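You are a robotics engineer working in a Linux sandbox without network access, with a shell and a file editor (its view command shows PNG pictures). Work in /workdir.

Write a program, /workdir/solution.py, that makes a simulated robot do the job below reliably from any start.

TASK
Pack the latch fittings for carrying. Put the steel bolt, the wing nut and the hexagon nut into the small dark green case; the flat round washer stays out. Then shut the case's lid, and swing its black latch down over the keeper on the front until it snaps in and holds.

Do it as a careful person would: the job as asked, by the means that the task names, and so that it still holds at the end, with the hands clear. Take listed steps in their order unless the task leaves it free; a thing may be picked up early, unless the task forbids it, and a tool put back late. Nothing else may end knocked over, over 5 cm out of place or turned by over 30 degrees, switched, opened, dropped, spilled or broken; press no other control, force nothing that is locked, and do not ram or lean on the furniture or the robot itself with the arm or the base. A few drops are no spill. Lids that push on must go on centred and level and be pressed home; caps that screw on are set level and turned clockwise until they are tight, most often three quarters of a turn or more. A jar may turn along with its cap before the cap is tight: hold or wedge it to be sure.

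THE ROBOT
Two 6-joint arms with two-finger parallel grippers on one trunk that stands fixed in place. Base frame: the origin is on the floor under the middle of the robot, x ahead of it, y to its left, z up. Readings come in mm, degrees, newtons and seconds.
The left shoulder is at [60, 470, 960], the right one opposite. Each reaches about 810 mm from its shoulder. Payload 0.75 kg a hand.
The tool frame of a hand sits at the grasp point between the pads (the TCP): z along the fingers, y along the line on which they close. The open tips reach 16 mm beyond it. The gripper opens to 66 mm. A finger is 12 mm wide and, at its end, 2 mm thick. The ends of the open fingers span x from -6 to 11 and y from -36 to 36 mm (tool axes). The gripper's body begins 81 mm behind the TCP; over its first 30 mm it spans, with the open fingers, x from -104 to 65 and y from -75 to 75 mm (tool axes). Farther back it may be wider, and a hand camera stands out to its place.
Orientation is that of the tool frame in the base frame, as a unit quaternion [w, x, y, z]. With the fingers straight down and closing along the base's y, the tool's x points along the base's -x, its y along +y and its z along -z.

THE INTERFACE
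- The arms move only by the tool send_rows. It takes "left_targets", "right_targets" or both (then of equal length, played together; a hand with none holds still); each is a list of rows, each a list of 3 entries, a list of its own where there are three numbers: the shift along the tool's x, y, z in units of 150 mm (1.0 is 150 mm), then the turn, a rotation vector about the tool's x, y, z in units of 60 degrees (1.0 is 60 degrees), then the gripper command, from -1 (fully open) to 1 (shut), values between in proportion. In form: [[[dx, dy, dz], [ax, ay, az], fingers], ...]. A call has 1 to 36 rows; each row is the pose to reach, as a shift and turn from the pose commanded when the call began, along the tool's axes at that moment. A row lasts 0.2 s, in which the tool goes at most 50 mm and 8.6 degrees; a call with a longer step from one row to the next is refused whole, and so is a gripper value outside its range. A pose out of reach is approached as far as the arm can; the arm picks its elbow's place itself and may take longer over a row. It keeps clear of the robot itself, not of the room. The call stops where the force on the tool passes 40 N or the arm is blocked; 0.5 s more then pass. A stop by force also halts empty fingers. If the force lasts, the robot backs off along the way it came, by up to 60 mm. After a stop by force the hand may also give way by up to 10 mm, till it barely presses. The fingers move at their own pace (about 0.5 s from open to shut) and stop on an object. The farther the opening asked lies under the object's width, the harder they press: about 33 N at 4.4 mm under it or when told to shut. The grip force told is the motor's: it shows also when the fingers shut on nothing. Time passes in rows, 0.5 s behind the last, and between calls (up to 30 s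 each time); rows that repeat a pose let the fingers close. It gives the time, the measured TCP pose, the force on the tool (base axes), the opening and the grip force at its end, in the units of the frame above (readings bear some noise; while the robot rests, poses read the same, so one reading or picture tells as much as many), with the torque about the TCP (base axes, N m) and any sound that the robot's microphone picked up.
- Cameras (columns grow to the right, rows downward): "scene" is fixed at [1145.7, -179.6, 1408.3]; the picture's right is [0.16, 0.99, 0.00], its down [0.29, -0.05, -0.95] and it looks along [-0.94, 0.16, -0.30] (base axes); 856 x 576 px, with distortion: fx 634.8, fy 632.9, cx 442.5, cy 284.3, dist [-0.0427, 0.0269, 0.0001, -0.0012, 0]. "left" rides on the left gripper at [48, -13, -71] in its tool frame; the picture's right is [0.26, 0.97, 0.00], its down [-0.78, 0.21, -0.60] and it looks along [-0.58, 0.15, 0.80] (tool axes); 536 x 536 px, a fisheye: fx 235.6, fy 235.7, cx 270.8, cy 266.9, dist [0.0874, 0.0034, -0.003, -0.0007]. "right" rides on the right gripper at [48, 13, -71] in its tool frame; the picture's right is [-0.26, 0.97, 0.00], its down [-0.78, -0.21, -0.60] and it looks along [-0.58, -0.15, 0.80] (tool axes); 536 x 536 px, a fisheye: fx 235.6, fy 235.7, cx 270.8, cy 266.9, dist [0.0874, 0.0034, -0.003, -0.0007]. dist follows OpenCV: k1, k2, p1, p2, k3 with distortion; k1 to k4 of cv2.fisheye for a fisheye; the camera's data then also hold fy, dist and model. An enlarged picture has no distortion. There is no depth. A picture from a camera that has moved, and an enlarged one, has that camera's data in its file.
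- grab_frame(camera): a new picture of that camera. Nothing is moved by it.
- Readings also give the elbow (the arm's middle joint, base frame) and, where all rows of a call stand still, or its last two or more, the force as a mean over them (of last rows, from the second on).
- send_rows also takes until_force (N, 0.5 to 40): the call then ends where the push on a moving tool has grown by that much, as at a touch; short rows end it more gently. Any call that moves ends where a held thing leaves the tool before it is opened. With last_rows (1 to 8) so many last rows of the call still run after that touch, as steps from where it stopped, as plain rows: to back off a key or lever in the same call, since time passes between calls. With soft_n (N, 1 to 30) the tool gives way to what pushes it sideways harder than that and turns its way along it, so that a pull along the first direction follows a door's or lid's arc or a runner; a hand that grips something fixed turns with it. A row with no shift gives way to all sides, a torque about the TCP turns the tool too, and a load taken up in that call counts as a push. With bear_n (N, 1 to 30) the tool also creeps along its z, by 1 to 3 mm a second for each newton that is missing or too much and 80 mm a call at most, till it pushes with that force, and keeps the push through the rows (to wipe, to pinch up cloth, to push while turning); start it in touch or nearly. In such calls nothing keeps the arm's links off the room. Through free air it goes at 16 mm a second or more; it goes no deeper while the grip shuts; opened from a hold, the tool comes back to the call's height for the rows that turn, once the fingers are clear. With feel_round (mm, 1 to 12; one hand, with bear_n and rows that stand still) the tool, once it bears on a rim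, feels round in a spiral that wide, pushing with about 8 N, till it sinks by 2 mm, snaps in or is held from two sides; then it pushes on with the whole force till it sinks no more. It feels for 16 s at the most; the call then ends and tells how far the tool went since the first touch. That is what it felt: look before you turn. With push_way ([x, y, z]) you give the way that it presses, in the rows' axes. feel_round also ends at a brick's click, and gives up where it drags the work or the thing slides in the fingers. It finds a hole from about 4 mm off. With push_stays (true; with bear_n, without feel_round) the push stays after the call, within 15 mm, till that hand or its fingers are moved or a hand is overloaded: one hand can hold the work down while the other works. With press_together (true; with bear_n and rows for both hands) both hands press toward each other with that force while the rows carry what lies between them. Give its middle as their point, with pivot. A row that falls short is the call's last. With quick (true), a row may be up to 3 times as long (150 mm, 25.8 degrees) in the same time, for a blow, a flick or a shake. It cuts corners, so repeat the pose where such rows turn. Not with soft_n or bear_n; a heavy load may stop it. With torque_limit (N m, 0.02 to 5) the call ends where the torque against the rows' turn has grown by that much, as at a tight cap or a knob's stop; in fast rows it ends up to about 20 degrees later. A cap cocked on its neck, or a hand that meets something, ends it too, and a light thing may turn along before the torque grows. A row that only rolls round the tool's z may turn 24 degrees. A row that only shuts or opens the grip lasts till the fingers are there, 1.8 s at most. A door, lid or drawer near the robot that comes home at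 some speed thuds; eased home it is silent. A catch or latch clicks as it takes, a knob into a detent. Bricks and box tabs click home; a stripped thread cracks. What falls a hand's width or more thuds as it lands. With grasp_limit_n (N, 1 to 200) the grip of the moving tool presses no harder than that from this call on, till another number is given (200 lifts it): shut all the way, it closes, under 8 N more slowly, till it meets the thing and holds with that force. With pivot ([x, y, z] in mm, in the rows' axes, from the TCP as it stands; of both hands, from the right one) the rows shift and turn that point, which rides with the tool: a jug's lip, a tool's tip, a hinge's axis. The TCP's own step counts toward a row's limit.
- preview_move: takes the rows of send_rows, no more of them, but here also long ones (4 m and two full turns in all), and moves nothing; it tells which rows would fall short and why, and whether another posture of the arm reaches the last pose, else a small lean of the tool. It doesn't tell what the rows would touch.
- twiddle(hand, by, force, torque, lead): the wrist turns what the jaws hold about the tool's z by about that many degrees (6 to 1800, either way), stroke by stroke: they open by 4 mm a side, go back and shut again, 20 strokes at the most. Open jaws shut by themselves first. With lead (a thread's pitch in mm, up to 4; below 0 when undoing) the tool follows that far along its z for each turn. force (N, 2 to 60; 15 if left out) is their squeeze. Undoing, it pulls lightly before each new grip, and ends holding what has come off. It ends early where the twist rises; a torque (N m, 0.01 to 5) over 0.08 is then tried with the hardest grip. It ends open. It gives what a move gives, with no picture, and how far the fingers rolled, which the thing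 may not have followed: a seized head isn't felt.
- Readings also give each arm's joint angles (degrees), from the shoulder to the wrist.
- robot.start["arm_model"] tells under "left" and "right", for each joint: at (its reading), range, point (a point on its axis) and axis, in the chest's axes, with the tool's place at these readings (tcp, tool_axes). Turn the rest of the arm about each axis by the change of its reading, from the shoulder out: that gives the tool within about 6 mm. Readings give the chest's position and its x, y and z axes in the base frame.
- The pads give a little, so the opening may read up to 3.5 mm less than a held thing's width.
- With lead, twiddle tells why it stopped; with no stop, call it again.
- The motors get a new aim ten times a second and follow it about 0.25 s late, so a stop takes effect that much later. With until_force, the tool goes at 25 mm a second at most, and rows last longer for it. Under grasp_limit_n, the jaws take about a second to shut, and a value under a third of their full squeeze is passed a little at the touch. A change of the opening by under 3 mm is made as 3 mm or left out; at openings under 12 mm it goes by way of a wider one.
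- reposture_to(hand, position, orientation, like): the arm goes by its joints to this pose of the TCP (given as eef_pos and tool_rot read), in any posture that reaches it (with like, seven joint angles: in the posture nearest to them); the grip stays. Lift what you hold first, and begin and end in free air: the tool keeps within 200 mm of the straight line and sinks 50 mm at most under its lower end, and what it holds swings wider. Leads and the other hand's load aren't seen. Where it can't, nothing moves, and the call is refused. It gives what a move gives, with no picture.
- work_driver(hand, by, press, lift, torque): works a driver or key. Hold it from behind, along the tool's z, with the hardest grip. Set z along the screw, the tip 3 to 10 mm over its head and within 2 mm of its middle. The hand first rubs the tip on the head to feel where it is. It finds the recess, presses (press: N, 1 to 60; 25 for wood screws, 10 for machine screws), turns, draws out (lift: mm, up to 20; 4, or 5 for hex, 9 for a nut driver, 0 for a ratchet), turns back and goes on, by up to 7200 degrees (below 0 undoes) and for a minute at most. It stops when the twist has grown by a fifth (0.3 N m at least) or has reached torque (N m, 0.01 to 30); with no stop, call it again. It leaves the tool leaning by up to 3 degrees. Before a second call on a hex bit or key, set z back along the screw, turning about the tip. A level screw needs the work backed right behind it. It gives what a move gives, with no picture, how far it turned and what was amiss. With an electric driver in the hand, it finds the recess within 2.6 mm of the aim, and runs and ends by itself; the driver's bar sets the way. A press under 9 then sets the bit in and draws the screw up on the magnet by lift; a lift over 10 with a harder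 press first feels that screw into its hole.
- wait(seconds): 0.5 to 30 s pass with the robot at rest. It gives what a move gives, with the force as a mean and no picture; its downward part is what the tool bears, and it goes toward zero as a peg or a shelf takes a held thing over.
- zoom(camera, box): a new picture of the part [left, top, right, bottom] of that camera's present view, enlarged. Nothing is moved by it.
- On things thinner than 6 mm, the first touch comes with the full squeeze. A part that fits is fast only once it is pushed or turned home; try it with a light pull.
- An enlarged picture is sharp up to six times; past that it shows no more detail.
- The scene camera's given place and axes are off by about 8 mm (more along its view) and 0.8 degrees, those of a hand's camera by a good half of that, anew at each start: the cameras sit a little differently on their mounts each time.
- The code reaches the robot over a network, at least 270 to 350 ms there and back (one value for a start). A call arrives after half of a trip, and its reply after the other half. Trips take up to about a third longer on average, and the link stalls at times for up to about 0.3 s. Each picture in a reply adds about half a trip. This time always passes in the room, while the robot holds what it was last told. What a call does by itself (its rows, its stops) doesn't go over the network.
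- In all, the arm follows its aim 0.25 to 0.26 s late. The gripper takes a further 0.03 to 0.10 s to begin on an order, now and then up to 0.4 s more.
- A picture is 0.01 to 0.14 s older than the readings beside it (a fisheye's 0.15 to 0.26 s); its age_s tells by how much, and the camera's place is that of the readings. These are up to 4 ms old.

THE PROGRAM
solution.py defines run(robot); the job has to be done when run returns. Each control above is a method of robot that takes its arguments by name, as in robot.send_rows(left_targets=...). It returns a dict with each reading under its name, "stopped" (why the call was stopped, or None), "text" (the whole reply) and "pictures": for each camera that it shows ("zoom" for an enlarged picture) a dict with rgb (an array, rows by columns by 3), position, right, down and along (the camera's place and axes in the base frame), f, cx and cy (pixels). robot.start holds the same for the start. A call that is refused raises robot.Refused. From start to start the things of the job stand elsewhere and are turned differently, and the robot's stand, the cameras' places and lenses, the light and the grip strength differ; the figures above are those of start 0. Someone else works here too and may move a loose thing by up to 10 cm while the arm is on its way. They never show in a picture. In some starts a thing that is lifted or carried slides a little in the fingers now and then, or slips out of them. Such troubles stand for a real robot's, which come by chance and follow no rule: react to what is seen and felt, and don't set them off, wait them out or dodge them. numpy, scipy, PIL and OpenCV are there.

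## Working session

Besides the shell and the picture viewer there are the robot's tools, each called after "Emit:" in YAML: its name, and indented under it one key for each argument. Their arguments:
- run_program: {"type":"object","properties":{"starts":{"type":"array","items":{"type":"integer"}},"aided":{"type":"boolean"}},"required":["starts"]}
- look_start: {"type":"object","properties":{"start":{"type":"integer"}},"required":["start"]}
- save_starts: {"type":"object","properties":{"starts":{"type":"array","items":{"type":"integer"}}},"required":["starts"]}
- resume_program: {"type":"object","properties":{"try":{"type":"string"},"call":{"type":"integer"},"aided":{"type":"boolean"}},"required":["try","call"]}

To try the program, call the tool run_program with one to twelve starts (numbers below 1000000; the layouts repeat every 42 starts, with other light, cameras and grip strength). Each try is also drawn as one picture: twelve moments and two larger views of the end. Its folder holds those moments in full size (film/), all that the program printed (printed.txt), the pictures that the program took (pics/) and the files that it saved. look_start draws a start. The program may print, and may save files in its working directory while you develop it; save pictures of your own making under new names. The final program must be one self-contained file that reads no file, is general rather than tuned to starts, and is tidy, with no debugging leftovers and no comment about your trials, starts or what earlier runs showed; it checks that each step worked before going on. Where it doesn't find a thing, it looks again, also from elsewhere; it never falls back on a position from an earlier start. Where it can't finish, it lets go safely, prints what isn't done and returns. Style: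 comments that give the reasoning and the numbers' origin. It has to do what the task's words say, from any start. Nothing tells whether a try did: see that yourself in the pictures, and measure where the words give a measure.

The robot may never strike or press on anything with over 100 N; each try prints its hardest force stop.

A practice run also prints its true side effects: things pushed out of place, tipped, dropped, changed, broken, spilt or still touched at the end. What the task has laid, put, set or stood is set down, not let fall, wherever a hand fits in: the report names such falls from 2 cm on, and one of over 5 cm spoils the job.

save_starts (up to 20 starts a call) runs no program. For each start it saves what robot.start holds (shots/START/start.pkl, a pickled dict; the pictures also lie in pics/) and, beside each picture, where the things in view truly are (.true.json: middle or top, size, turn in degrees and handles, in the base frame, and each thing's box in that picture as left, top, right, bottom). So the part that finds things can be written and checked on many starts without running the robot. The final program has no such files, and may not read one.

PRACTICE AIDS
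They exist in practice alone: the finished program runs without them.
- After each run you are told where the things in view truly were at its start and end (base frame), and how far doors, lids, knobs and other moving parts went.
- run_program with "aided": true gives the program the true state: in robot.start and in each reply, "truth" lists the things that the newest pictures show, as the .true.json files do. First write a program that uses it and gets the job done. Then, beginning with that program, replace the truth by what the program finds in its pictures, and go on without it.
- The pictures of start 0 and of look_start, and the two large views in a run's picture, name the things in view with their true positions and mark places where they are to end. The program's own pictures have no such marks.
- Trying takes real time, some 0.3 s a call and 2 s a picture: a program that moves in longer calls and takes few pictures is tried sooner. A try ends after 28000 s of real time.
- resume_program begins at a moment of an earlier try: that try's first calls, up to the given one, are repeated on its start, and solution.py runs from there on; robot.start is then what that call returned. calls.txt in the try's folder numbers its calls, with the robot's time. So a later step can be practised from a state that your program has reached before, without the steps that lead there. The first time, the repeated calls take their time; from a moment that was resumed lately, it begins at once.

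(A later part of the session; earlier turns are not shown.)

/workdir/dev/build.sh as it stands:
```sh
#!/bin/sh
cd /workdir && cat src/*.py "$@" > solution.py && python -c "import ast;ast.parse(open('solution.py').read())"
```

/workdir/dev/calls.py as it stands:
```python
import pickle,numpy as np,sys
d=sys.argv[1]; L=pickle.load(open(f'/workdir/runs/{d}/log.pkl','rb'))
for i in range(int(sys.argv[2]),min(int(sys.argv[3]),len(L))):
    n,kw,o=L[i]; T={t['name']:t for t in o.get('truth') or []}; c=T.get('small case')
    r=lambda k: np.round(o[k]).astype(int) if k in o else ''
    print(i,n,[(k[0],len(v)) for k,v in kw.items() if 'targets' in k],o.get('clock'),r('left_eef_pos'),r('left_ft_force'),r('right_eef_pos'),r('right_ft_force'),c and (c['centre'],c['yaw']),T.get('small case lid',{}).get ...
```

```bash
cd /workdir && cat src/c_room.py src/c_x_plan.py; cat dev/devlog.py dev/full.py
```

```text
# ---------------------------------------------------------------------------
# Keeping clear: the hand as points, the things on the board as blocks
# ---------------------------------------------------------------------------

def skin(corners, step):
    """Points over the faces of a solid with eight corners, ordered as box() gives them."""
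    corners = np.reshape(corners, (2, 2, 2, 3))
    lengths = [np.linalg.norm(np.diff(corners, axis=k), axis=-1).max() for k in range(3)]
    at = grid(*[np.linspace(0, 1, int(np.ceil(length / step)) + 1) for length in lengths])
    at = at[np.any((at == 0) | (at == 1), 1)]
    return np.einsum("ni,nj,nk,ijkd->nd", *[np.c_[1 - at[:, k], at[:, k]] for k in range(3)], corners)


# The gripper behind its fingers (tool frame), measured on pictures and checked against the data sheet.
HAND_BODY = np.concatenate([skin(box(*sides), 12) for sides in (
    (-25, 25, -76, 76, -100, -65), (-35, 35, -76, 76, -108, -100),      # the fingers' rail and its plate
    (35, 66, -25, 25, -92, -68), (-104, -35, -23, 23, -135, -85),       # the two cameras
    (-35, 25, -28, 28, -225, -108))])                                   # the wrist
FINGER_SKIN = np.concatenate([skin([(x, y, z) for z, x0, x1, y0, y1 in pair for x in (x0, x1) for y in (y0, y1)], step)
                              for pair, step in zip(zip(FINGER, FINGER[1:]), (4, 7, 10))])


def hand_points(gap):
    finger = FINGER_SKIN + [0, gap / 2, 0]
    return np.concatenate([finger, finger * [1, -1, 1], HAND_BODY])


CAVITY = (-47, 56, -66, 66, -100, 500)      # inside the walls; the height over the floor is planned apart
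BENCH_TOOLS = (-150, 400, 430, 900, -200, 110)      # from the case's place: the tall things left of the board


class Room:
    """What stands on the board: the case with its lid and latch, and other blocks as (frame, sides)."""

    def __init__(self, case, lid, latch, blocks=()):
        self.case = case
        self.blocks = [(case @ lid_frame(lid), (-56, 66, -75, 75, RIM_Z, LID_TOP_Z), 8)]
        if latch is not None:
            self.blocks.append((case @ latch_frame(lid, latch), (-71, -57, -16, 16, 43, 90), 0))
        self.blocks += [(frame, sides, 0) for frame, sides in blocks]

    def distance(self, points):
        local = self.case.into(points)
        tray = np.maximum(block_distance(local, (-57, 65, -77.6, 77.6, -50, RIM_Z + 7), 7), local[..., 2] - RIM_Z)
        nearest = [np.maximum(tray, -block_distance(local, CAVITY, 8)),
                   block_distance(local, (-65, -50, -63, 63, 64, RIM_Z)),       # the keeper
                   block_distance(local, (65, 73, -64, 64, 72, 80))]            # the hinge
        return np.min(nearest + [block_distance(frame.into(points), *block) for frame, *block in self.blocks], axis=0)

    def slack(self, pose, points):
        """The least room round these tool points. The farther from the fingertips, the less surely
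        their place is known (about 3 degrees), and only the tips may come down to the board."""
        placed, back = pose.out(points), np.sqrt((points - TIP) ** 2 @ np.ones(3))
        over_board = np.where(points[:, 2] < -20, placed[:, 2] - BOARD_Z, np.inf)
        return float((np.minimum(self.distance(placed), over_board) - 0.05 * back).min())


DOWN = np.diag([-1.0, 1.0, -1.0])


def pointing(azimuth, tilt, roll=0.0):
    """A tool orientation: fingers leaning out of straight down by `tilt`, toward `azimuth`."""
    return turn([0, 0, azimuth]) @ turn([0, -tilt, 0]) @ DOWN @ turn([0, 0, roll])


def at_tip(point, R):
    """The tool's pose with the middle of its fingertips at this point."""
    return Pose(np.asarray(point, float) - R @ TIP, R)


def bearing(hand, point):
    x, y = np.asarray(point[:2]) - SHOULDER[hand][:2]
    return np.degrees(np.arctan2(y, x))


def freedom(hand, pose):
    """How well the arm reaches a pose: the least margin (mm or degrees) to its stretched length,
    to the ends of its joints and to the straight wrist, where the forearm would have to spin."""
    q, spare = inverse(hand, pose)
    return min(spare, q[1] + 80, 165 - q[2], 160 - abs(q[3]), 2 * (q[4] - 8), 133 - q[4], 175 - abs(q[5]))


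def eased(count):
    return (1 - np.cos(np.linspace(0, np.pi, count + 1)[1:])) / 2


def joint_path(hand, stations, stride):
    """Poses along straight lines in joint space, which keep the wrist off its ends, with steps of at
    most `stride` mm and 7 degrees (a row may have 50 mm and 8.6 degrees)."""
    path = []
    angles = [inverse(hand, pose)[0] for pose in stations]
    for start, end in zip(angles, angles[1:]):
        count = 2
        while True:
            leg = [forward(hand, start + share * (end - start))[0] for share in np.r_[0, eased(count)]]
            steps = np.array([a.twist_to(b) for a, b in zip(leg, leg[1:])])
            excess = max(np.linalg.norm(steps[:, :3], axis=1).max() / stride, np.linalg.norm(steps[:, 3:], axis=1).max() / 7)
            if excess <= 1:
                break
            count = int(count * excess) + 1
        path += leg[1:]
    return path


def drawn_back(hand, pose, rise):
    """A pose higher up, pulled toward the shoulder as far as the reach demands."""
    inward = -turn([0, 0, bearing(hand, pose.p)])[:, 0]
    for back in range(0, 300, 15):
        raised = pose.shifted(rise * UP + back * inward)
        if inverse(hand, raised)[1] > 10:
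            break
    return raised


def route(hand, start, goal, points, room):
    """Stations from start to goal: the plainest way that keeps clear, else the clearest one."""
    ends = [(pose.p, room.slack(pose, points) - 3) for pose in (start, goal)]

    def spare(pose):        # 25 mm of room is wanted, but less near an end that hasn't as much
        return room.slack(pose, points) - min(25, *(slack + 0.2 * np.linalg.norm(pose.p - p) for p, slack in ends))

    leaves, arrives = ([[], [pose.shifted(-70 * pose.R[:, 2])]] + [[drawn_back(hand, pose, rise)] for rise in (50, 110, 190)]
                       + [[pose.shifted(-90 * pose.R[:, 2]), drawn_back(hand, pose.shifted(-90 * pose.R[:, 2]), 130)]]
                       for pose in (start, goal))
    ways = [[start, *leave, *arrive[::-1], goal] for leave in leaves for arrive in arrives
            if all(freedom(hand, pose) > 0 for pose in leave + arrive)]
    ways.sort(key=lambda way: sum(np.linalg.norm(a.p - b.p) + 30 for a, b in zip(way, way[1:])))
    best = (-np.inf, ways[0])
    for way in ways:
        least = min(map(spare, joint_path(hand, way, 25)))
        if least >= 0:
            return way
        best = max(best, (least, way), key=lambda entry: entry[0])
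    return best[1]


# ---------------------------------------------------------------------------
# Choosing poses. The arms work near their full stretch, so each pose is a compromise between
# reach, room and what suits the step. A cost under 1 is comfortable.
# ---------------------------------------------------------------------------

def cheapest(cost, ranges, guesses=(), tries=250):
    """The values within the ranges at which the cost is least: scattered tries, then downhill from the best."""
    low, high = np.array(ranges, float).T
    random = np.random.default_rng(0)
    tried = [(cost(values), values) for values in [*guesses, *random.uniform(low, high, (tries, len(low)))]]
    # Each round keeps the better half and scatters round each of them less widely.
    for kept, spread in ((8, 0.1), (4, 0.06), (2, 0.03), (1, 0.015)):
        tried = sorted(tried, key=lambda entry: entry[0])[:kept]
        for i in list(range(kept)) * (56 * len(low) // kept):
            step = random.normal(0, spread, len(low)) * (random.random(len(low)) < 0.6) * (high - low)
            values = np.clip(tried[i][1] + step, low, high)
            if (price := cost(values)) < tried[i][0]:
                tried[i] = (price, values)
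    return tried[0][1]


def strain(margin, wanted):
    """0 where a margin is as wide as wanted, 1 where nothing is left of it."""
    return max(0.0, 1 - margin / wanted) ** 2


def burden(free, slack, room_wanted=12):
    """The cost of working with so much freedom and slack. Under 40 of freedom the joints' friction
    reads as a large force, and what is believed about places may be some 6 mm off."""
    return 4 * strain(free, 40) + 6 * strain(slack, room_wanted)


FINGERTIP = box(*FINGER[0, 1:3], -FINGER[0, 4], FINGER[0, 4], TIP[2], TIP[2])


def fingertips(gap):
    return FINGERTIP + np.sign(FINGERTIP) * [0, gap / 2, 0]


class Grasp:
    """How a hand takes a part from the board: `pose` has the shut fingertips on the board, `before`
    is 55 mm back along the fingers, and `held` is the part's frame in the tool's once it is gripped."""
    RANGES = [(-190, 190), (-50, 50), (-22, 22)]

    def __init__(self, hand, part, room):
        self.hand, self.part, self.room = hand, part, room
        self.opening = part.shape.width + 20
        self.points = hand_points(self.opening)

    def choose(self, earlier=None):
        """With an earlier grasp, the hand keeps its orientation unless another is clearly better."""
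        def cost(values):
            price = self.arrange(values)
            return price + np.linalg.norm(turn_between(earlier.pose.R, self.pose.R)) / 30 if earlier else price

        self.values = cheapest(cost, self.RANGES, [earlier.values] if earlier else [])
        self.cost = self.arrange(self.values)
        self.possible = self.free > 8 and self.slack > 2
        return self

    def arrange(self, values):
        yaw, pitch, slope = values      # of the fingers' plane, about the closing line, and of that line
        shape, (x, y, lying) = self.part.shape, self.part.place
        R = turn([0, 0, yaw]) @ turn([slope, 0, 0]) @ turn([0, pitch, 0]) @ DOWN
        pad = R @ (TIP - [0, 0, shape.middle[2]])
        lowest = (fingertips(shape.width) @ R.T)[:, 2].min()
        self.pose = Pose([x - pad[0], y - pad[1], BOARD_Z - lowest], R)
        self.before = self.pose.shifted(-55 * R[:, 2])
        skew = wrap(yaw - lying, min(shape.period, 180))        # the pads turn the part square to them
        self.held = self.pose.inverse() @ Pose.on_board([x, y, lying + skew])
        self.free = min(freedom(self.hand, self.pose), freedom(self.hand, self.before) + 10)
        self.slack = min(self.room.slack(pose, self.points) for pose in (self.pose, self.before))
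        # On a slope the upper pad must still meet the part's side.
        rise = shape.width * np.sin(np.radians(abs(slope))) / shape.middle[2]
        return burden(self.free, self.slack) + 0.6 * (pitch / 45) ** 2 + 2 * rise ** 2 + (skew / 25) ** 2


def stretch_cost(hand, case):
    """About what Placing costs a hand, which depends on little but the case's distance from its shoulder."""
    return (max(0.0, np.linalg.norm((case.p - SHOULDER[hand])[:2]) - 545) / 38) ** 2


class Placing:
    """How a held part is set down in the case: `pose` and `entry`, over the rim, are in the case's
    frame, and so are the parts in `packed`. With `more_to_come` it leaves the middle free."""

    def __init__(self, grasp, room, packed, more_to_come):
        self.hand, self.room, self.grasp, self.packed, self.more_to_come = grasp.hand, room, grasp, packed, more_to_come
        self.load = grasp.held.out(grasp.part.shape.points)
        self.opening = grasp.part.shape.width + 9
        self.points = np.concatenate([hand_points(self.opening), self.load])
        self.low_points = np.r_[self.load, fingertips(self.opening)]
        ranges = [(-25, 30), (-40, 40), (-30, 30), (-30, 30), (-190, 190), (3, 35)]
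        upright = [np.array([4.0, 0, 0, 0, yaw, 8]) for yaw in (0, 90, -90, 180)]
        self.cost = self.arrange(cheapest(self.arrange, ranges, upright, tries=400))
        self.possible = self.free > 8 and self.slack > 1 and self.fall < 38

    def arrange(self, values):
        x, y, lean_x, lean_y, yaw, over_floor = values      # x, y: of the fingers' roots, where room is scarcest
        R = turn([lean_x, lean_y, 0]) @ turn([0, 0, yaw]) @ DOWN
        self.pose = Pose([*((x, y) + 50 * R[:2, 2]), FLOOR_Z + over_floor - (self.low_points @ R[2]).min()], R)
        way_out = UP - R[:, 2]      # halfway between straight up and back along the fingers
        self.entry = self.pose.shifted(way_out / way_out[2] * (RIM_Z + 20 - FLOOR_Z - over_floor))
        shape, released = self.grasp.part.shape, self.pose @ self.grasp.held
        middle = released.out(shape.middle)
        self.rest, self.fall = Part(shape, [*middle[:2], yaw_of(released.R)]), middle[2] - shape.middle[2] - FLOOR_Z
        pose, entry = self.room.case @ self.pose, self.room.case @ self.entry
        self.free = min(freedom(self.hand, pose), 2 * freedom(self.hand, entry) + 4)
        self.slack = min(self.room.slack(pose.shifted(share * (entry.p - pose.p)), self.points) for share in (0, 0.7))
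        # Brushing what is already packed does no harm, but the part should come to lie beside it.
        self.apart = min((part.distance(self.pose.out(self.low_points)).min() for part in self.packed), default=99)
        crowding = strain(self.apart + 6, 10) + 0.5 * self.more_to_come * strain(self.rest.distance(np.zeros(2)) + 8, 22)
        return burden(self.free, self.slack, 7) + crowding + 0.8 * (self.fall / 15) ** 3 + self.fall / 60


WALL_OPENING = 32.0


def wall_grip(hand):
    """The pose, in the case's frame, in which a hand pinches the side wall on its own side."""
    return at_tip([-12, 73 * np.sign(SHOULDER[hand][1]), RIM_Z - 14], pointing(0, 28))


class Slide:
    """A place to slide the open case to, so that a hand can both take a part and set it down inside."""

    def __init__(self, grasp, place, parts, least_x):
        self.start, self.parts, self.grasp = place, parts, grasp
        self.others = [part.block for part in parts if part is not grasp.part]
        values = cheapest(self.arrange, [(min(least_x - place[0], 0), 15), (-150, 150), (-18, 18)] + Grasp.RANGES,
                          [np.r_[0, 0, 0, grasp.values]], tries=500)
        self.cost = self.arrange(values)

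    def arrange(self, values):
        self.place = self.start + values[:3]
        case = Pose.on_board(self.place)
        grasp = Grasp(self.grasp.hand, self.grasp.part, Room(case, LID_OPEN, LATCH_OPEN, self.others))
        return (grasp.arrange(values[3:]) + slide_cost(self.start, self.place, self.parts)[0]
                + stretch_cost(grasp.hand, case) + 0.15 * sum(stretch_cost(hand, case) for hand in SHOULDER))


def slide_cost(start, end, parts):
    """What it costs to slide the case between two places past these parts, and the hand that does it."""
    cases = [Pose.on_board(start + share * (end - start)) for share in np.linspace(0, 1, 5)]
    clear = min((block_distance(case.into(part.frame.out(part.shape.points)), (-53, 62, -72, 72, -50, 100), 10).min()
                 for case in cases[1:] for part in parts), default=99)
    free, hand = max((min(freedom(hand, case @ wall_grip(hand)) for case in cases[::4]), hand) for hand in SHOULDER)
    return burden(free, clear, 18) + np.linalg.norm((end - start) * [1, 1, 2]) / 110, hand


def overview(hand, swing=0.0):
    """A pose that shows the hand's half of the board and is too high to meet anything on it."""
    tip = [320, 260 * np.sign(SHOULDER[hand][1]), 1200]
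    return at_tip(tip, pointing(bearing(hand, tip) + swing, 24))


class Viewpoint:
    """A pose from which a hand's camera has some points in clear view, just beside its fingers."""

    def __init__(self, hand, mount, targets, room):
        self.hand, self.mount, self.targets, self.room = hand, mount, np.array(targets, float), room
        self.points = hand_points(FULL_GAP)
        self.cost = self.arrange(cheapest(self.arrange, [(-120, 120), (0, 65), (-90, 90), (170, 420)]))
        self.possible = self.free > 5 and self.slack > 15

    def arrange(self, values):
        swing, tilt, roll, distance = values
        middle = self.targets.mean(0)
        R = pointing(bearing(self.hand, middle) + swing, tilt, roll)
        eye = middle - distance * R[:, 2]
        self.pose = Pose(eye - R @ self.mount.p, R)
        rays = self.targets + np.linspace(0.08, 1, 24)[:, None, None] * (eye - self.targets)
        in_view = np.mean([strain(room, 8) for room in self.room.distance(rays).min(0)])
        self.free, self.slack = freedom(self.hand, self.pose), self.room.slack(self.pose, self.points)
        return burden(self.free + 15, self.slack, 40) + 2 * in_view + (distance / 400) ** 2 + (tilt / 90) ** 2


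import pickle, time, traceback, base64, zlib
np.set_printoptions(linewidth=200, suppress=True, precision=1, legacy='1.25')
LOG=open('notes.txt','w'); REC=None; JOB=None; SNAPS={}
def note(*a):
    print(f"[{len(REC.log)-1} p{REC.pics}]",*a,file=LOG,flush=True)
def snapshot(j):
    P=lambda p:(p.p.tolist(),p.R.tolist()); T=lambda d:{n:(SHAPES.index(p.shape),p.place.tolist()) for n,p in d.items()}
    return dict(mean=j.belief.mean.tolist(),cov=j.belief.covariance.tolist(),lid=j.lid,latch=j.latch,at_work=sorted(j.at_work),loose=T(j.loose),packed=T(j.packed),slid=j.slid.tolist(),
        fix=[(P(f),s) for f,s in j.fixtures],sounds=list(j.link.sounds),
        arms={h:dict(command=P(a.command),home=P(a.home),last_look=P(a.last_look),mount=P(a.mount),opening=a.opening,command_known=a.command_known,load=a.load.tolist()) for h,a in j.arms.items()})
def restore(robot,S,cls):
    start=dict(robot.start); start['pictures']={h:robot.grab_frame(camera=h)['pictures'][h] for h in SHOULDER}; robot.start=start
    j=cls(robot); j.belief.mean=np.array(S['mean']); j.belief.covariance=np.array(S['cov']); j.lid,j.latch,j.at_work,j.slid=S['lid'],S['latch'],set(S['at_work']),np.array(S['slid'])
    j.loose,j.packed=({n:Part(SHAPES[i],p) for n,(i,p) in S[k].items()} for k in ('loose','packed')); j.fixtures=[(Pose(*f),s) for f,s in S['fix']]; j.link.sounds=S['sounds']
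    for h,A in S['arms'].items():
        for k,v in A.items(): setattr(j.arms[h],k,Pose(*v) if k in('command','home','last_look','mount') else np.array(v).reshape(-1,3) if k=='load' else v)
    return j
class Rec:
    """dev only: records calls"""
    def __init__(s, robot):
        global REC; REC=s
        s.r=robot; s.start=robot.start; s.Refused=robot.Refused; s.log=[('start',{},{k:v for k,v in robot.start.items() if k!='pictures'})]; s.known={t['name']:t for t in robot.start.get('truth',[])}; s.pics=0
    def __getattr__(s, name):
        def call(**kw):
            if JOB: SNAPS[len(s.log)-1]=snapshot(JOB)
            o=getattr(s.r,name)(**kw); s.log.append((name,kw,{k:v for k,v in o.items() if k!='pictures'})); s.pics+=len(o.get('pictures') or {})
            for t in o.get('truth') or []:
                k=s.known.get(t['name'])
                if k and t['name'] in ('small case','bolt','nut','wing nut','washer') and name!='send_rows' and (np.linalg.norm(np.subtract(t['centre'],k['centre']))>2.5): note('   TRUE',t['name'],k['centre'],'->',t['centre'],t['yaw'],t['tilt'])
                if name!='send_rows' or not k: s.known[t['name']]=t
            if name=='send_rows':
                e=extra(o)
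                if e or o['stopped']: note('   REPLY',o['stopped'],e)
            return o
        return call
    def state(s):
        T={t['name']:t for t in s.log[-1][2].get('truth') or []}
        c=T.get('small case')
        return f"{c and c['centre']} {c and c['yaw']} t{c and c['tilt']} lid {T.get('small case lid',{}).get('now')} latch {T.get('small case latch',{}).get('now')}" if T else ''
    def save(s):
        pickle.dump(s.log,open('log.pkl','wb')); pickle.dump(SNAPS,open('snaps.pkl','wb')); pickle.dump(FITS,open('fits.pkl','wb'))
def extra(o):
    known=('clock','left_','right_','chest','left joints','right joints','stopped','stops so far')
    return [l[:150] for l in o['text'].split('\n') if l and not l.startswith(known)]
_fit_case=fit_case; FITS=[]
def fit_case(sight,lid,prior,cov,search):
    f=_fit_case(sight,lid,prior,cov,search)
    FITS.append(dict(pic=REC.pics,rgb=sight.picture.rgb.astype(np.uint8),lens={k:v for k,v in vars(sight.picture).items() if k not in('rgb','told')},reading=(sight.reading.p,sight.reading.R),mount=(sight.mount.p,sight.mount.R),gap=sight.gap,error=sight.error,lid=lid,prior=prior,cov=cov,search=search,truth=dict(REC.known),res=f and (f.found,f.seen,f.params)))
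    return f
def experiment(body,snap=None):
    def run(robot):
        global JOB
        robot=Rec(robot); t=time.time()
        JOB=restore(robot,pickle.loads(zlib.decompress(base64.b64decode(snap))),Closer) if snap else Closer(robot)
        try: body(JOB,robot)
        except Exception: note(traceback.format_exc()); print('EXC')
        SNAPS[len(robot.log)-1]=snapshot(JOB)
        print(list(JOB.packed),JOB.link.sounds,len(robot.log),robot.pics,round(time.time()-t)); robot.save()
    return run
_run=run
def body(job,robot):
    try:
        for step in (job.survey,job.pack_all,job.shut_lid,job.latch_lid): step()
    except Unfinished as e: note('UNFINISHED',e); print('UNFINISHED',e)
    job.use()
run=experiment(body)
```

```bash
cd /workdir && dev/build.sh dev/devlog.py dev/full.py && python dev/calls.py 037_start1021 120 140; cat runs/037_start1021/printed.txt; ls runs/037_start1021 runs/037_start1021/film
```

```text
runs/037_start1021:
calls.txt
film
film.png
pics
printed.txt
solution.py

runs/037_start1021/film:
00_0s.png
01_20s.png
02_40s.png
03_67s.png
04_84s.png
05_106s.png
06_143s.png
07_173s.png
08_222s.png
09_270s.png
10_326s.png
11_369s.pngTraceback (most recent call last):
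  File "/workdir/dev/calls.py", line 2, in <module>
    d=sys.argv[1]; L=pickle.load(open(f'/workdir/runs/{d}/log.pkl','rb'))
                                 ~~~~^^^^^^^^^^^^^^^^^^^^^^^^^^^^^^^^^^^
FileNotFoundError: [Errno 2] No such file or directory: '/workdir/runs/037_start1021/log.pkl'
```

Emit:
run_program:
  starts: [1021,1030,1009]
  aided: true

```text
start 1021: the program ran to its end; ended at 337 s after 118 calls; force stops 0; side effects: none; picture: runs/038_start1021/film.png
truly, at the start (base frame, mm): bolt middle [256.0, 72.0, 930.0], turned 147.0 degrees; small case middle [475.0, -212.0, 958.0], turned -92.0 degrees; wing nut middle [242.0, -279.0, 931.0], turned 27.0 degrees; nut middle [352.0, 60.0, 925.0], turned -42.0 degrees; small case lid middle [578.0, -216.0, 1054.0], turned to 105.0 degrees (shut 0.0, open 105.0); small case latch middle [596.0, -217.0, 1139.0], turned to 80.0 degrees (shut 0.0, open 80.0); glue spreader middle [525.0, 405.0, 1021.0], turned -65.0 degrees; washer middle [450.0, -360.0, 922.0], turned -90.0 degrees; cut-off glue bottle middle [525.0, 405.0, 885.0], turned -90.0 degrees; laminate chip middle [340.0, -515.0, 751.0], turned -30.0 degrees; used sanding disc middle [485.0, 255.0, 851.0], turned -90.0 degrees; grinder pad middle [485.0, 255.0, 844.0], turned to 0.0 degrees (shut 0.0, open 360.0); laminate chip middle [440.0, 425.0, 751.0], turned 30.0 degrees; laminate chip middle [425.0, 335.0, 751.0], turned -65.0 degrees; staple gun lever middle [523.0, 742.0, 878.0], turned to -0.0 degrees (shut 0.0, open 24.0)
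truly, at the end (base frame, mm): bolt middle [496.0, -186.0, 934.0], turned -14.0 degrees; small case middle [480.0, -202.0, 958.0], turned -92.0 degrees; wing nut middle [491.0, -219.0, 935.0], turned 175.0 degrees; nut middle [463.0, -206.0, 929.0], turned 54.0 degrees; small case lid middle [485.0, -202.0, 1015.0], turned to -0.0 degrees (shut 0.0, open 105.0); small case latch middle [412.0, -199.0, 987.0], turned to -0.0 degrees (shut 0.0, open 80.0); glue spreader middle [525.0, 405.0, 1021.0], turned -65.0 degrees; washer middle [450.0, -360.0, 922.0], turned -90.0 degrees; cut-off glue bottle middle [525.0, 405.0, 885.0], turned -90.0 degrees; laminate chip middle [340.0, -515.0, 751.0], turned -30.0 degrees; used sanding disc middle [485.0, 255.0, 851.0], turned -90.0 degrees; grinder pad middle [485.0, 255.0, 844.0], turned to 0.0 degrees (shut 0.0, open 360.0); laminate chip middle [440.0, 425.0, 751.0], turned 30.0 degrees; laminate chip middle [425.0, 335.0, 751.0], turned -65.0 degrees
truly, parts that move: small case lid turns from 0 (shut) to 105 (open) degrees: 105 at the start, -0 to 105 on the way, -0 at the end; small case latch turns from 0 (shut) to 80 (open) degrees: 80 at the start, -0 to 80 on the way, -0 at the end; grinder pad turns from 0 (shut) to 360 (open) degrees: 0 at the start, 0 to 0 on the way, 0 at the end; staple gun lever turns from 0 (shut) to 24 (open) degrees: -0 at the start, -0 to -0 on the way, -0 at the end; grinder switch slides from 0 (shut) to 11 (open) mm: 0 at the start, 0 to 0 on the way, 0 at the end
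['bolt', 'wing nut', 'nut'] ['click'] 119 35 608

start 1030: the program ran to its end; ended at 424 s after 147 calls; force stops 0; side effects: none; picture: runs/038_start1030/film.png
truly, at the start (base frame, mm): bolt middle [541.0, 174.0, 930.0], turned 42.0 degrees; small case middle [456.0, -83.0, 958.0], turned -94.0 degrees; wing nut middle [639.0, -202.0, 931.0], turned 122.0 degrees; nut middle [675.0, 222.0, 925.0], turned -177.0 degrees; small case lid middle [559.0, -91.0, 1054.0], turned to 105.0 degrees (shut 0.0, open 105.0); small case latch middle [577.0, -92.0, 1139.0], turned to 80.0 degrees (shut 0.0, open 80.0); glue spreader middle [675.0, 555.0, 1021.0], turned -65.0 degrees
truly, at the end (base frame, mm): bolt middle [433.0, -57.0, 933.0], turned 174.0 degrees; small case middle [451.0, -67.0, 958.0], turned -91.0 degrees; wing nut middle [477.0, -76.0, 935.0], turned -7.0 degrees; nut middle [485.0, -55.0, 929.0], turned 48.0 degrees; small case lid middle [456.0, -67.0, 1015.0], turned to -0.0 degrees (shut 0.0, open 105.0); small case latch middle [382.0, -65.0, 987.0], turned to -0.0 degrees (shut 0.0, open 80.0); glue spreader middle [675.0, 555.0, 1021.0], turned -65.0 degrees
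truly, parts that move: small case lid turns from 0 (shut) to 105 (open) degrees: 105 at the start, -0 to 105 on the way, -0 at the end; small case latch turns from 0 (shut) to 80 (open) degrees: 80 at the start, -0 to 80 on the way, -0 at the end; grinder pad turns from 0 (shut) to 360 (open) degrees: 0 at the start, 0 to 0 on the way, 0 at the end
['bolt', 'wing nut', 'nut'] ['click'] 148 35 787

start 1009: the program ran to its end; ended at 383 s after 133 calls; force stops 0; side effects: none; picture: runs/038_start1009/film.png
truly, at the start (base frame, mm): bolt middle [405.0, 249.0, 930.0], turned -127.0 degrees; small case middle [475.0, 56.0, 958.0], turned -98.0 degrees; wing nut middle [516.0, -149.0, 931.0], turned -177.0 degrees; nut middle [464.0, 229.0, 925.0], turned 121.0 degrees; small case lid middle [577.0, 42.0, 1054.0], turned to 105.0 degrees (shut 0.0, open 105.0); small case latch middle [595.0, 40.0, 1139.0], turned to 80.0 degrees (shut 0.0, open 80.0); glue spreader middle [575.0, 655.0, 1021.0], turned -65.0 degrees; used sanding disc middle [535.0, 505.0, 851.0], turned -90.0 degrees; grinder pad middle [535.0, 505.0, 844.0], turned to 0.0 degrees (shut 0.0, open 360.0); cut-off glue bottle middle [575.0, 655.0, 885.0], turned -90.0 degrees
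truly, at the end (base frame, mm): bolt middle [469.0, 59.0, 933.0], turned 176.0 degrees; small case middle [468.0, 48.0, 958.0], turned -97.0 degrees; wing nut middle [496.0, 12.0, 930.0], turned -10.0 degrees; nut middle [504.0, 35.0, 929.0], turned -129.0 degrees; small case lid middle [473.0, 48.0, 1015.0], turned to -0.0 degrees (shut 0.0, open 105.0); small case latch middle [400.0, 57.0, 987.0], turned to -0.0 degrees (shut 0.0, open 80.0); glue spreader middle [575.0, 655.0, 1021.0], turned -65.0 degrees; cut-off glue bottle middle [575.0, 655.0, 885.0], turned -90.0 degrees
truly, parts that move: small case lid turns from 0 (shut) to 105 (open) degrees: 105 at the start, -0 to 105 on the way, -0 at the end; small case latch turns from 0 (shut) to 80 (open) degrees: 80 at the start, -0 to 80 on the way, -0 at the end; grinder pad turns from 0 (shut) to 360 (open) degrees: 0 at the start, 0 to 0 on the way, 0 at the end
['bolt', 'wing nut', 'nut'] ['click'] 134 33 666
```

```bash
cd /workdir; head -c 1500 runs/037_start1021/calls.txt; echo; echo ...; tail -30 runs/037_start1021/calls.txt | cut -c1-400; ls runs/037_start1021/pics | tail -12
```

```text
1 3.2 s send_rows
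2 3.5 s grab_frame
3 6.5 s send_rows
4 6.9 s grab_frame
5 7.9 s zoom
6 10.5 s zoom
7 13.0 s zoom
8 15.7 s zoom
9 17.5 s zoom
10 19.7 s zoom
11 22.1 s zoom
12 27.2 s send_rows
13 27.5 s grab_frame
14 29.5 s send_rows
15 29.8 s grab_frame
16 31.7 s send_rows
17 32.0 s grab_frame
18 35.2 s send_rows
19 38.5 s send_rows
20 38.8 s grab_frame
21 40.5 s zoom
22 42.4 s zoom
23 44.4 s zoom
24 46.4 s zoom
25 48.3 s zoom
26 57.4 s send_rows
27 57.7 s grab_frame
28 66.6 s send_rows
29 72.5 s send_rows
30 72.8 s zoom
31 77.0 s send_rows
32 78.2 s send_rows
33 79.5 s send_rows
34 81.9 s send_rows
35 83.0 s send_rows
36 84.4 s send_rows
37 85.7 s send_rows
38 86.7 s send_rows
39 88.3 s send_rows
40 90.4 s send_rows
41 100.2 s send_rows
42 105.2 s send_rows
43 105.5 s grab_frame
44 107.1 s send_rows
45 109.7 s send_rows
46 111.0 s send_rows
47 112.3 s send_rows
48 113.8 s send_rows
49 116.5 s send_rows
50 126.3 s send_rows
51 128.5 s send_rows
52 128.9 s zoom
53 130.7 s grab_frame
54 131.4 s zoom
55 133.2 s zoom
56 135.2 s zoom
57 139.6 s send_rows
58 142.9 s send_rows
59 143.2 s grab_frame
60 144.1 s zoom
61 146.9 s zoom
62 149.1 s zoom
63 151.0 s zoom
64 152.9 s zoom
65 163.8 s send_rows
66 167.1 s send_rows
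67 167.4 s zoom
68 171.4 s send_rows
69 172.7 s send_rows
70 173.9 s send_rows
71 176.3 s send_rows
72 177.4 s send_rows
73 179.1 s send_rows
74 181.1 s send_rows
75 191.8 s send_rows
76 192.9 s send_rows
77 193.2 s grab_frame
78 194.8 s send_rows
79 197.4 s send_rows
...
110 291.7 s send_rows
111 299.5 s send_rows
112 302.1 s send_rows
113 302.5 s grab_frame
114 309.2 s send_rows
115 309.6 s grab_frame
116 313.0 s send_rows
117 314.2 s send_rows
118 315.4 s send_rows
119 323.4 s send_rows
120 323.7 s grab_frame
121 326.3 s send_rows
122 326.7 s grab_frame
123 328.2 s send_rows
124 329.6 s send_rows
125 330.8 s send_rows
126 335.7 s send_rows
127 337.4 s send_rows
128 339.2 s send_rows
129 340.9 s send_rows
130 342.6 s send_rows
131 344.3 s send_rows
132 345.9 s send_rows
133 348.0 s send_rows
134 349.9 s send_rows
135 351.1 s send_rows
136 353.8 s send_rows
137 362.1 s send_rows
138 363.5 s send_rows
139 369.2 s send_rows
133_right.json
133_right.png
135_right.json
135_right.png
142_right.json
142_right.png
145_right.json
145_right.png
150_left.json
150_left.png
153_left.json
153_left.png
```

```bash
cd /workdir && cat runs/037_start1030/calls.txt | cut -c1-200 | tail -130; cat runs/037_start1030/printed.txt; cat dev/snap.py dev/exp17.py
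```

```text
81 200.2 s zoom
82 202.2 s zoom
83 204.6 s zoom
84 206.7 s zoom
85 211.6 s send_rows
86 214.7 s send_rows
87 215.0 s grab_frame
88 215.8 s zoom
89 217.8 s zoom
90 219.7 s zoom
91 221.7 s zoom
92 230.0 s send_rows
93 230.3 s grab_frame
94 231.2 s zoom
95 232.8 s zoom
96 234.8 s zoom
97 236.8 s zoom
98 245.4 s send_rows
99 249.9 s send_rows
100 250.2 s grab_frame
101 251.2 s zoom
102 253.1 s zoom
103 254.9 s zoom
104 263.1 s send_rows
105 267.9 s send_rows
106 268.2 s grab_frame
107 276.5 s send_rows
108 283.3 s send_rows
109 287.1 s send_rows
110 287.4 s grab_frame
111 297.9 s send_rows
112 305.3 s send_rows
113 305.6 s grab_frame
114 306.6 s zoom
115 308.3 s zoom
116 310.1 s zoom
117 311.8 s zoom
118 313.7 s zoom
119 321.9 s send_rows
120 327.0 s send_rows
121 327.2 s grab_frame
122 328.2 s zoom
123 329.9 s zoom
124 337.0 s send_rows
125 337.3 s grab_frame
126 343.0 s send_rows
127 347.7 s send_rows
128 347.9 s grab_frame
129 348.8 s zoom
130 351.1 s zoom
131 353.2 s zoom
132 355.3 s zoom
133 357.4 s zoom
134 360.9 s zoom
135 366.6 s send_rows
136 366.9 s grab_frame
137 367.8 s zoom
138 373.1 s zoom
139 374.8 s zoom
140 376.7 s zoom
141 379.3 s zoom
142 381.4 s zoom
143 383.5 s zoom
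144 387.8 s send_rows
145 390.7 s send_rows
146 391.0 s grab_frame
147 391.8 s zoom
148 393.9 s zoom
149 396.4 s zoom
150 402.3 s send_rows
151 402.6 s grab_frame
152 403.4 s zoom
153 405.4 s zoom
154 407.6 s zoom
155 409.7 s zoom
156 412.2 s zoom
157 421.9 s send_rows
158 428.8 s send_rows
159 432.2 s send_rows
160 432.5 s zoom
161 436.4 s send_rows
162 437.6 s send_rows
163 438.8 s send_rows
164 441.4 s send_rows
165 442.4 s send_rows
166 444.1 s send_rows
167 446.1 s send_rows
168 453.5 s send_rows
169 453.8 s grab_frame
170 455.3 s send_rows
171 456.7 s send_rows
172 458.0 s send_rows
173 460.4 s send_rows
174 461.6 s send_rows
175 462.8 s send_rows
176 464.0 s send_rows
177 465.6 s send_rows
178 468.0 s send_rows
179 476.8 s send_rows
180 481.0 s send_rows
181 485.7 s send_rows
182 485.9 s grab_frame
183 486.5 s zoom
184 493.3 s send_rows
185 496.5 s send_rows
186 496.8 s grab_frame
187 497.6 s zoom
188 499.4 s zoom
189 501.2 s zoom
190 502.9 s zoom
191 505.0 s zoom
192 509.8 s send_rows
193 513.0 s send_rows
194 513.3 s grab_frame
195 514.1 s zoom
196 516.0 s zoom
197 517.9 s zoom
198 519.9 s zoom
199 525.3 s send_rows
200 525.6 s grab_frame
201 527.2 s send_rows
202 528.4 s send_rows
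203 529.6 s send_rows
204 531.6 s send_rows
205 534.6 s send_rows
206 538.4 s send_rows
207 540.0 s send_rows
208 542.0 s send_rows
209 542.3 s grab_frame
210 546.6 s send_rows
Stopped: these are not in the case: wing nut. Not done: packing the fittings, shutting the lid, snapping the latch in.
import pickle,sys,zlib,base64
S=pickle.load(open(f'/workdir/runs/{sys.argv[1]}/snaps.pkl','rb'))[int(sys.argv[2])]
open('/workdir/dev/_snap.py','w').write("\nSNAP='"+base64.b64encode(zlib.compress(pickle.dumps(S))).decode()+"'\n")
def body(job,robot):
    job.squeeze(job.arms['right'],job.arms['left'])
run=experiment(body,SNAP)
```

```bash
cd /workdir && cat > dev/probe.py <<'EOF'
def run(robot):
    s=robot.start
    for k in s:
        if k not in ('pictures','text','truth','arm_model'): print(k,s[k])
    print(s.get('text','')[-600:])
    for c in ('scene','left','right'):
        o=robot.grab_frame(camera=c)
        for t in o.get('truth') or []:
            if 'case' in t['name']: print(c,t['name'],t['centre'],t['yaw'],t['tilt'],t.get('now'))
EOF
cp dev/probe.py solution.py
```

```text
(no output)
```

Emit:
resume_program:
  try: "037_start1021"
  call: 133
  aided: true

```text
start 1021: the program crashed; ended at 349 s after 1 calls; force stops 0; side effects: bit case is still touched; bit case latch1 is still touched; picture: runs/039_start1021/film.png
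truly, at the start (base frame, mm): bolt middle [256.0, 72.0, 930.0], turned 147.0 degrees; small case middle [475.0, -212.0, 958.0], turned -92.0 degrees; wing nut middle [242.0, -279.0, 931.0], turned 27.0 degrees; nut middle [352.0, 60.0, 925.0], turned -42.0 degrees; small case lid middle [578.0, -216.0, 1054.0], turned to 105.0 degrees (shut 0.0, open 105.0); small case latch middle [596.0, -217.0, 1139.0], turned to 80.0 degrees (shut 0.0, open 80.0); glue spreader middle [525.0, 405.0, 1021.0], turned -65.0 degrees; washer middle [450.0, -360.0, 922.0], turned -90.0 degrees; cut-off glue bottle middle [525.0, 405.0, 885.0], turned -90.0 degrees; laminate chip middle [340.0, -515.0, 751.0], turned -30.0 degrees; used sanding disc middle [485.0, 255.0, 851.0], turned -90.0 degrees; grinder pad middle [485.0, 255.0, 844.0], turned to 0.0 degrees (shut 0.0, open 360.0); laminate chip middle [440.0, 425.0, 751.0], turned 30.0 degrees; laminate chip middle [425.0, 335.0, 751.0], turned -65.0 degrees; staple gun lever middle [523.0, 742.0, 878.0], turned to -0.0 degrees (shut 0.0, open 24.0)
truly, at the end (base frame, mm): small case middle [480.0, -202.0, 958.0], turned -93.0 degrees; nut middle [466.0, -201.0, 929.0], turned 58.0 degrees; small case lid middle [485.0, -202.0, 1015.0], turned to -0.0 degrees (shut 0.0, open 105.0); small case latch middle [412.0, -198.0, 987.0], turned to 0.2 degrees (shut 0.0, open 80.0); laminated sleeve middle [433.0, -173.0, 835.0], turned -86.0 degrees; washer middle [450.0, -360.0, 922.0], turned -90.0 degrees; laminate chip middle [340.0, -515.0, 751.0], turned -30.0 degrees; laminate chip middle [670.0, -550.0, 751.0], turned 50.0 degrees
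truly, parts that move: small case lid turns from 0 (shut) to 105 (open) degrees: 105 at the start, -0 to 105 on the way, -0 at the end; small case latch turns from 0 (shut) to 80 (open) degrees: 80 at the start, 0.2 to 80 on the way, 0.2 at the end; grinder pad turns from 0 (shut) to 360 (open) degrees: 0 at the start, 0 to 0 on the way, 0 at the end; staple gun lever turns from 0 (shut) to 24 (open) degrees: -0 at the start, -0 to -0 on the way, -0 at the end
stopped None
clock 348.0
left_eef_pos [408.3, -178.9, 972.4]
left_tool_rot [0.53, 0.334, 0.736, -0.257]
left_ft_force [-3.9, 7.3, -0.2]
left_ft_torque [-0.11, 0.01, -0.43]
left_finger_gap 0.0
left_grip_force 22.4
left_joint angles [65.8, 48.0, 0.0, 58.0, -80.5, 15.0, 86.4]
left_elbow [168.0, 230.1, 1116.0]
right_eef_pos [543.4, -221.4, 1009.7]
right_tool_rot [0.096, -0.233, 0.709, 0.658]
right_ft_force [-12.2, -1.0, 1.6]
right_ft_torque [0.06, -0.17, -0.17]
right_finger_gap 65.9
right_grip_force 0.0
right_joint angles [5.9, 41.2, 0.0, 71.0, 82.3, 91.2, -49.1]
right_elbow [301.2, -445.0, 1146.0]
left joints allow a turn about the tool's z of [260.0, -90.0]
right joints allow a turn about the tool's z of [220.0, -120.0]
chest position [0.0, -0.0, 959.9]
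chest axes [[1.0, 0.0, 0.0], [0.0, 1.0, 0.0], [0.0, 0.0, 1.0]]
 48.0, 0.0, 58.0, -80.5, 15.0, 86.4]
left_elbow: [168.0, 230.1, 1116.0]
right_eef_pos: [543.4, -221.4, 1009.7]
right_tool_rot: [0.096, -0.233, 0.709, 0.658]
right_ft_force: [-12.2, -1.0, 1.6]
right_ft_torque: [0.06, -0.17, -0.17]
right_finger_gap: 65.9
right_grip_force: 0.0
right_joint angles: [5.9, 41.2, 0.0, 71.0, 82.3, 91.2, -49.1]
right_elbow: [301.2, -445.0, 1146.0]
left joints allow a turn about the tool's z of: [260.0, -90.0]
right joints allow a turn about the tool's z of: [220.0, -120.0]
chest position: [0.0, -0.0, 959.9]
chest axes: [[1.0, 0.0, 0.0], [0.0, 1.0, 0.0], [0.0, 0.0, 1.0]]
scene small case [480.0, -202.0, 958.0] -93.0 0 None
Traceback (most recent call last):
  File "solution.py", line 9, in run
    if 'case' in t['name']: print(c,t['name'],t['centre'],t['yaw'],t['tilt'],t.get('now'))
                                                          ~^^^^^^^
KeyError: 'yaw'
```

```bash
cd /workdir && cat > dev/probe.py <<'EOF'
def run(robot):
    s=robot.start
    for k in s:
        if k in ('stopped','clock') or k.endswith(('eef_pos','tool_rot','force','angles')): print(k,s[k])
    print([l for l in s.get('text','').split('\n') if not l.startswith(('left','right','chest','clock'))])
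    for c in ('scene','left','right'):
        o=robot.grab_frame(camera=c)
        for t in o.get('truth') or []:
            if t['name']=='small case': print(c,t['name'],t['centre'],t['yaw'],t['tilt'])
EOF
cp dev/probe.py solution.py
```

```text
(no output)
```

Emit:
resume_program:
  try: "037_start1021"
  call: 136
  aided: true

```text
start 1021: the program ran to its end; ended at 355 s after 3 calls; force stops 0; side effects: bit case latch1 is still touched; picture: runs/040_start1021/film.png
truly, at the start (base frame, mm): bolt middle [256.0, 72.0, 930.0], turned 147.0 degrees; small case middle [475.0, -212.0, 958.0], turned -92.0 degrees; wing nut middle [242.0, -279.0, 931.0], turned 27.0 degrees; nut middle [352.0, 60.0, 925.0], turned -42.0 degrees; small case lid middle [578.0, -216.0, 1054.0], turned to 105.0 degrees (shut 0.0, open 105.0); small case latch middle [596.0, -217.0, 1139.0], turned to 80.0 degrees (shut 0.0, open 80.0); glue spreader middle [525.0, 405.0, 1021.0], turned -65.0 degrees; washer middle [450.0, -360.0, 922.0], turned -90.0 degrees; cut-off glue bottle middle [525.0, 405.0, 885.0], turned -90.0 degrees; laminate chip middle [340.0, -515.0, 751.0], turned -30.0 degrees; used sanding disc middle [485.0, 255.0, 851.0], turned -90.0 degrees; grinder pad middle [485.0, 255.0, 844.0], turned to 0.0 degrees (shut 0.0, open 360.0); laminate chip middle [440.0, 425.0, 751.0], turned 30.0 degrees; laminate chip middle [425.0, 335.0, 751.0], turned -65.0 degrees; staple gun lever middle [523.0, 742.0, 878.0], turned to -0.0 degrees (shut 0.0, open 24.0)
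truly, at the end (base frame, mm): small case middle [437.0, -182.0, 958.0], turned -80.0 degrees; small case lid middle [442.0, -181.0, 1015.0], turned to 0.3 degrees (shut 0.0, open 105.0); small case latch middle [370.0, -194.0, 988.0], turned to 0.3 degrees (shut 0.0, open 80.0); washer middle [450.0, -360.0, 922.0], turned -90.0 degrees; laminated sleeve middle [433.0, -173.0, 835.0], turned -86.0 degrees; laminate chip middle [340.0, -515.0, 751.0], turned -30.0 degrees; laminate chip middle [670.0, -550.0, 751.0], turned 50.0 degrees
truly, parts that move: small case lid turns from 0 (shut) to 105 (open) degrees: 105 at the start, -0 to 105 on the way, 0.3 at the end; small case latch turns from 0 (shut) to 80 (open) degrees: 80 at the start, 0.2 to 80 on the way, 0.3 at the end; grinder pad turns from 0 (shut) to 360 (open) degrees: 0 at the start, 0 to 0 on the way, 0 at the end; staple gun lever turns from 0 (shut) to 24 (open) degrees: -0 at the start, -0 to -0 on the way, -0 at the end
stopped None
clock 353.8
left_eef_pos [366.7, -175.7, 972.6]
left_tool_rot [0.53, 0.335, 0.739, -0.248]
left_ft_force [9.4, -20.8, -2.6]
left_grip_force 22.6
left_joint angles [69.9, 43.8, 0.0, 65.5, -89.5, 19.3, 96.9]
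right_eef_pos [549.9, -304.3, 1047.9]
right_tool_rot [0.091, -0.23, 0.713, 0.656]
right_ft_force [-0.8, 0.7, -7.8]
right_grip_force 0.0
right_joint angles [-3.2, 39.3, 0.0, 66.4, 79.4, 100.6, -43.4]
[]
scene small case [437.0, -182.0, 958.0] -80.0 0
left small case [437.0, -182.0, 958.0] -80.0 0
right small case [437.0, -182.0, 958.0] -80.0 0
```

```bash
cd /workdir && ls runs/039_start1021/pics runs/040_start1021/pics runs/040_start1021/film; grep -n "latch" src/a_geometry.py src/b_vision.py | head -30
```

```text
runs/039_start1021/pics:
167_scene.json
167_scene.png

runs/040_start1021/film:
00_346s.png
01_346s.png
02_346s.png
03_354s.png
04_354s.png
05_354s.png
06_354s.png
07_354s.png
08_354s.png
09_355s.png
10_355s.png
11_355s.png

runs/040_start1021/pics:
171_scene.json
171_scene.png
172_left.json
172_left.png
173_right.json
173_right.png
src/a_geometry.py:154:# from the keeper to the hinge. Lid and latch are given as they lie when shut.
src/a_geometry.py:173:def latch_frame(lid, latch):
src/a_geometry.py:174:    R = turn([0, latch, 0])
src/a_geometry.py:182:def latch_solids(lid, latch):
src/a_geometry.py:183:    return [Solid(latch_frame(lid, latch).out(p)) for p in LATCH]
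```

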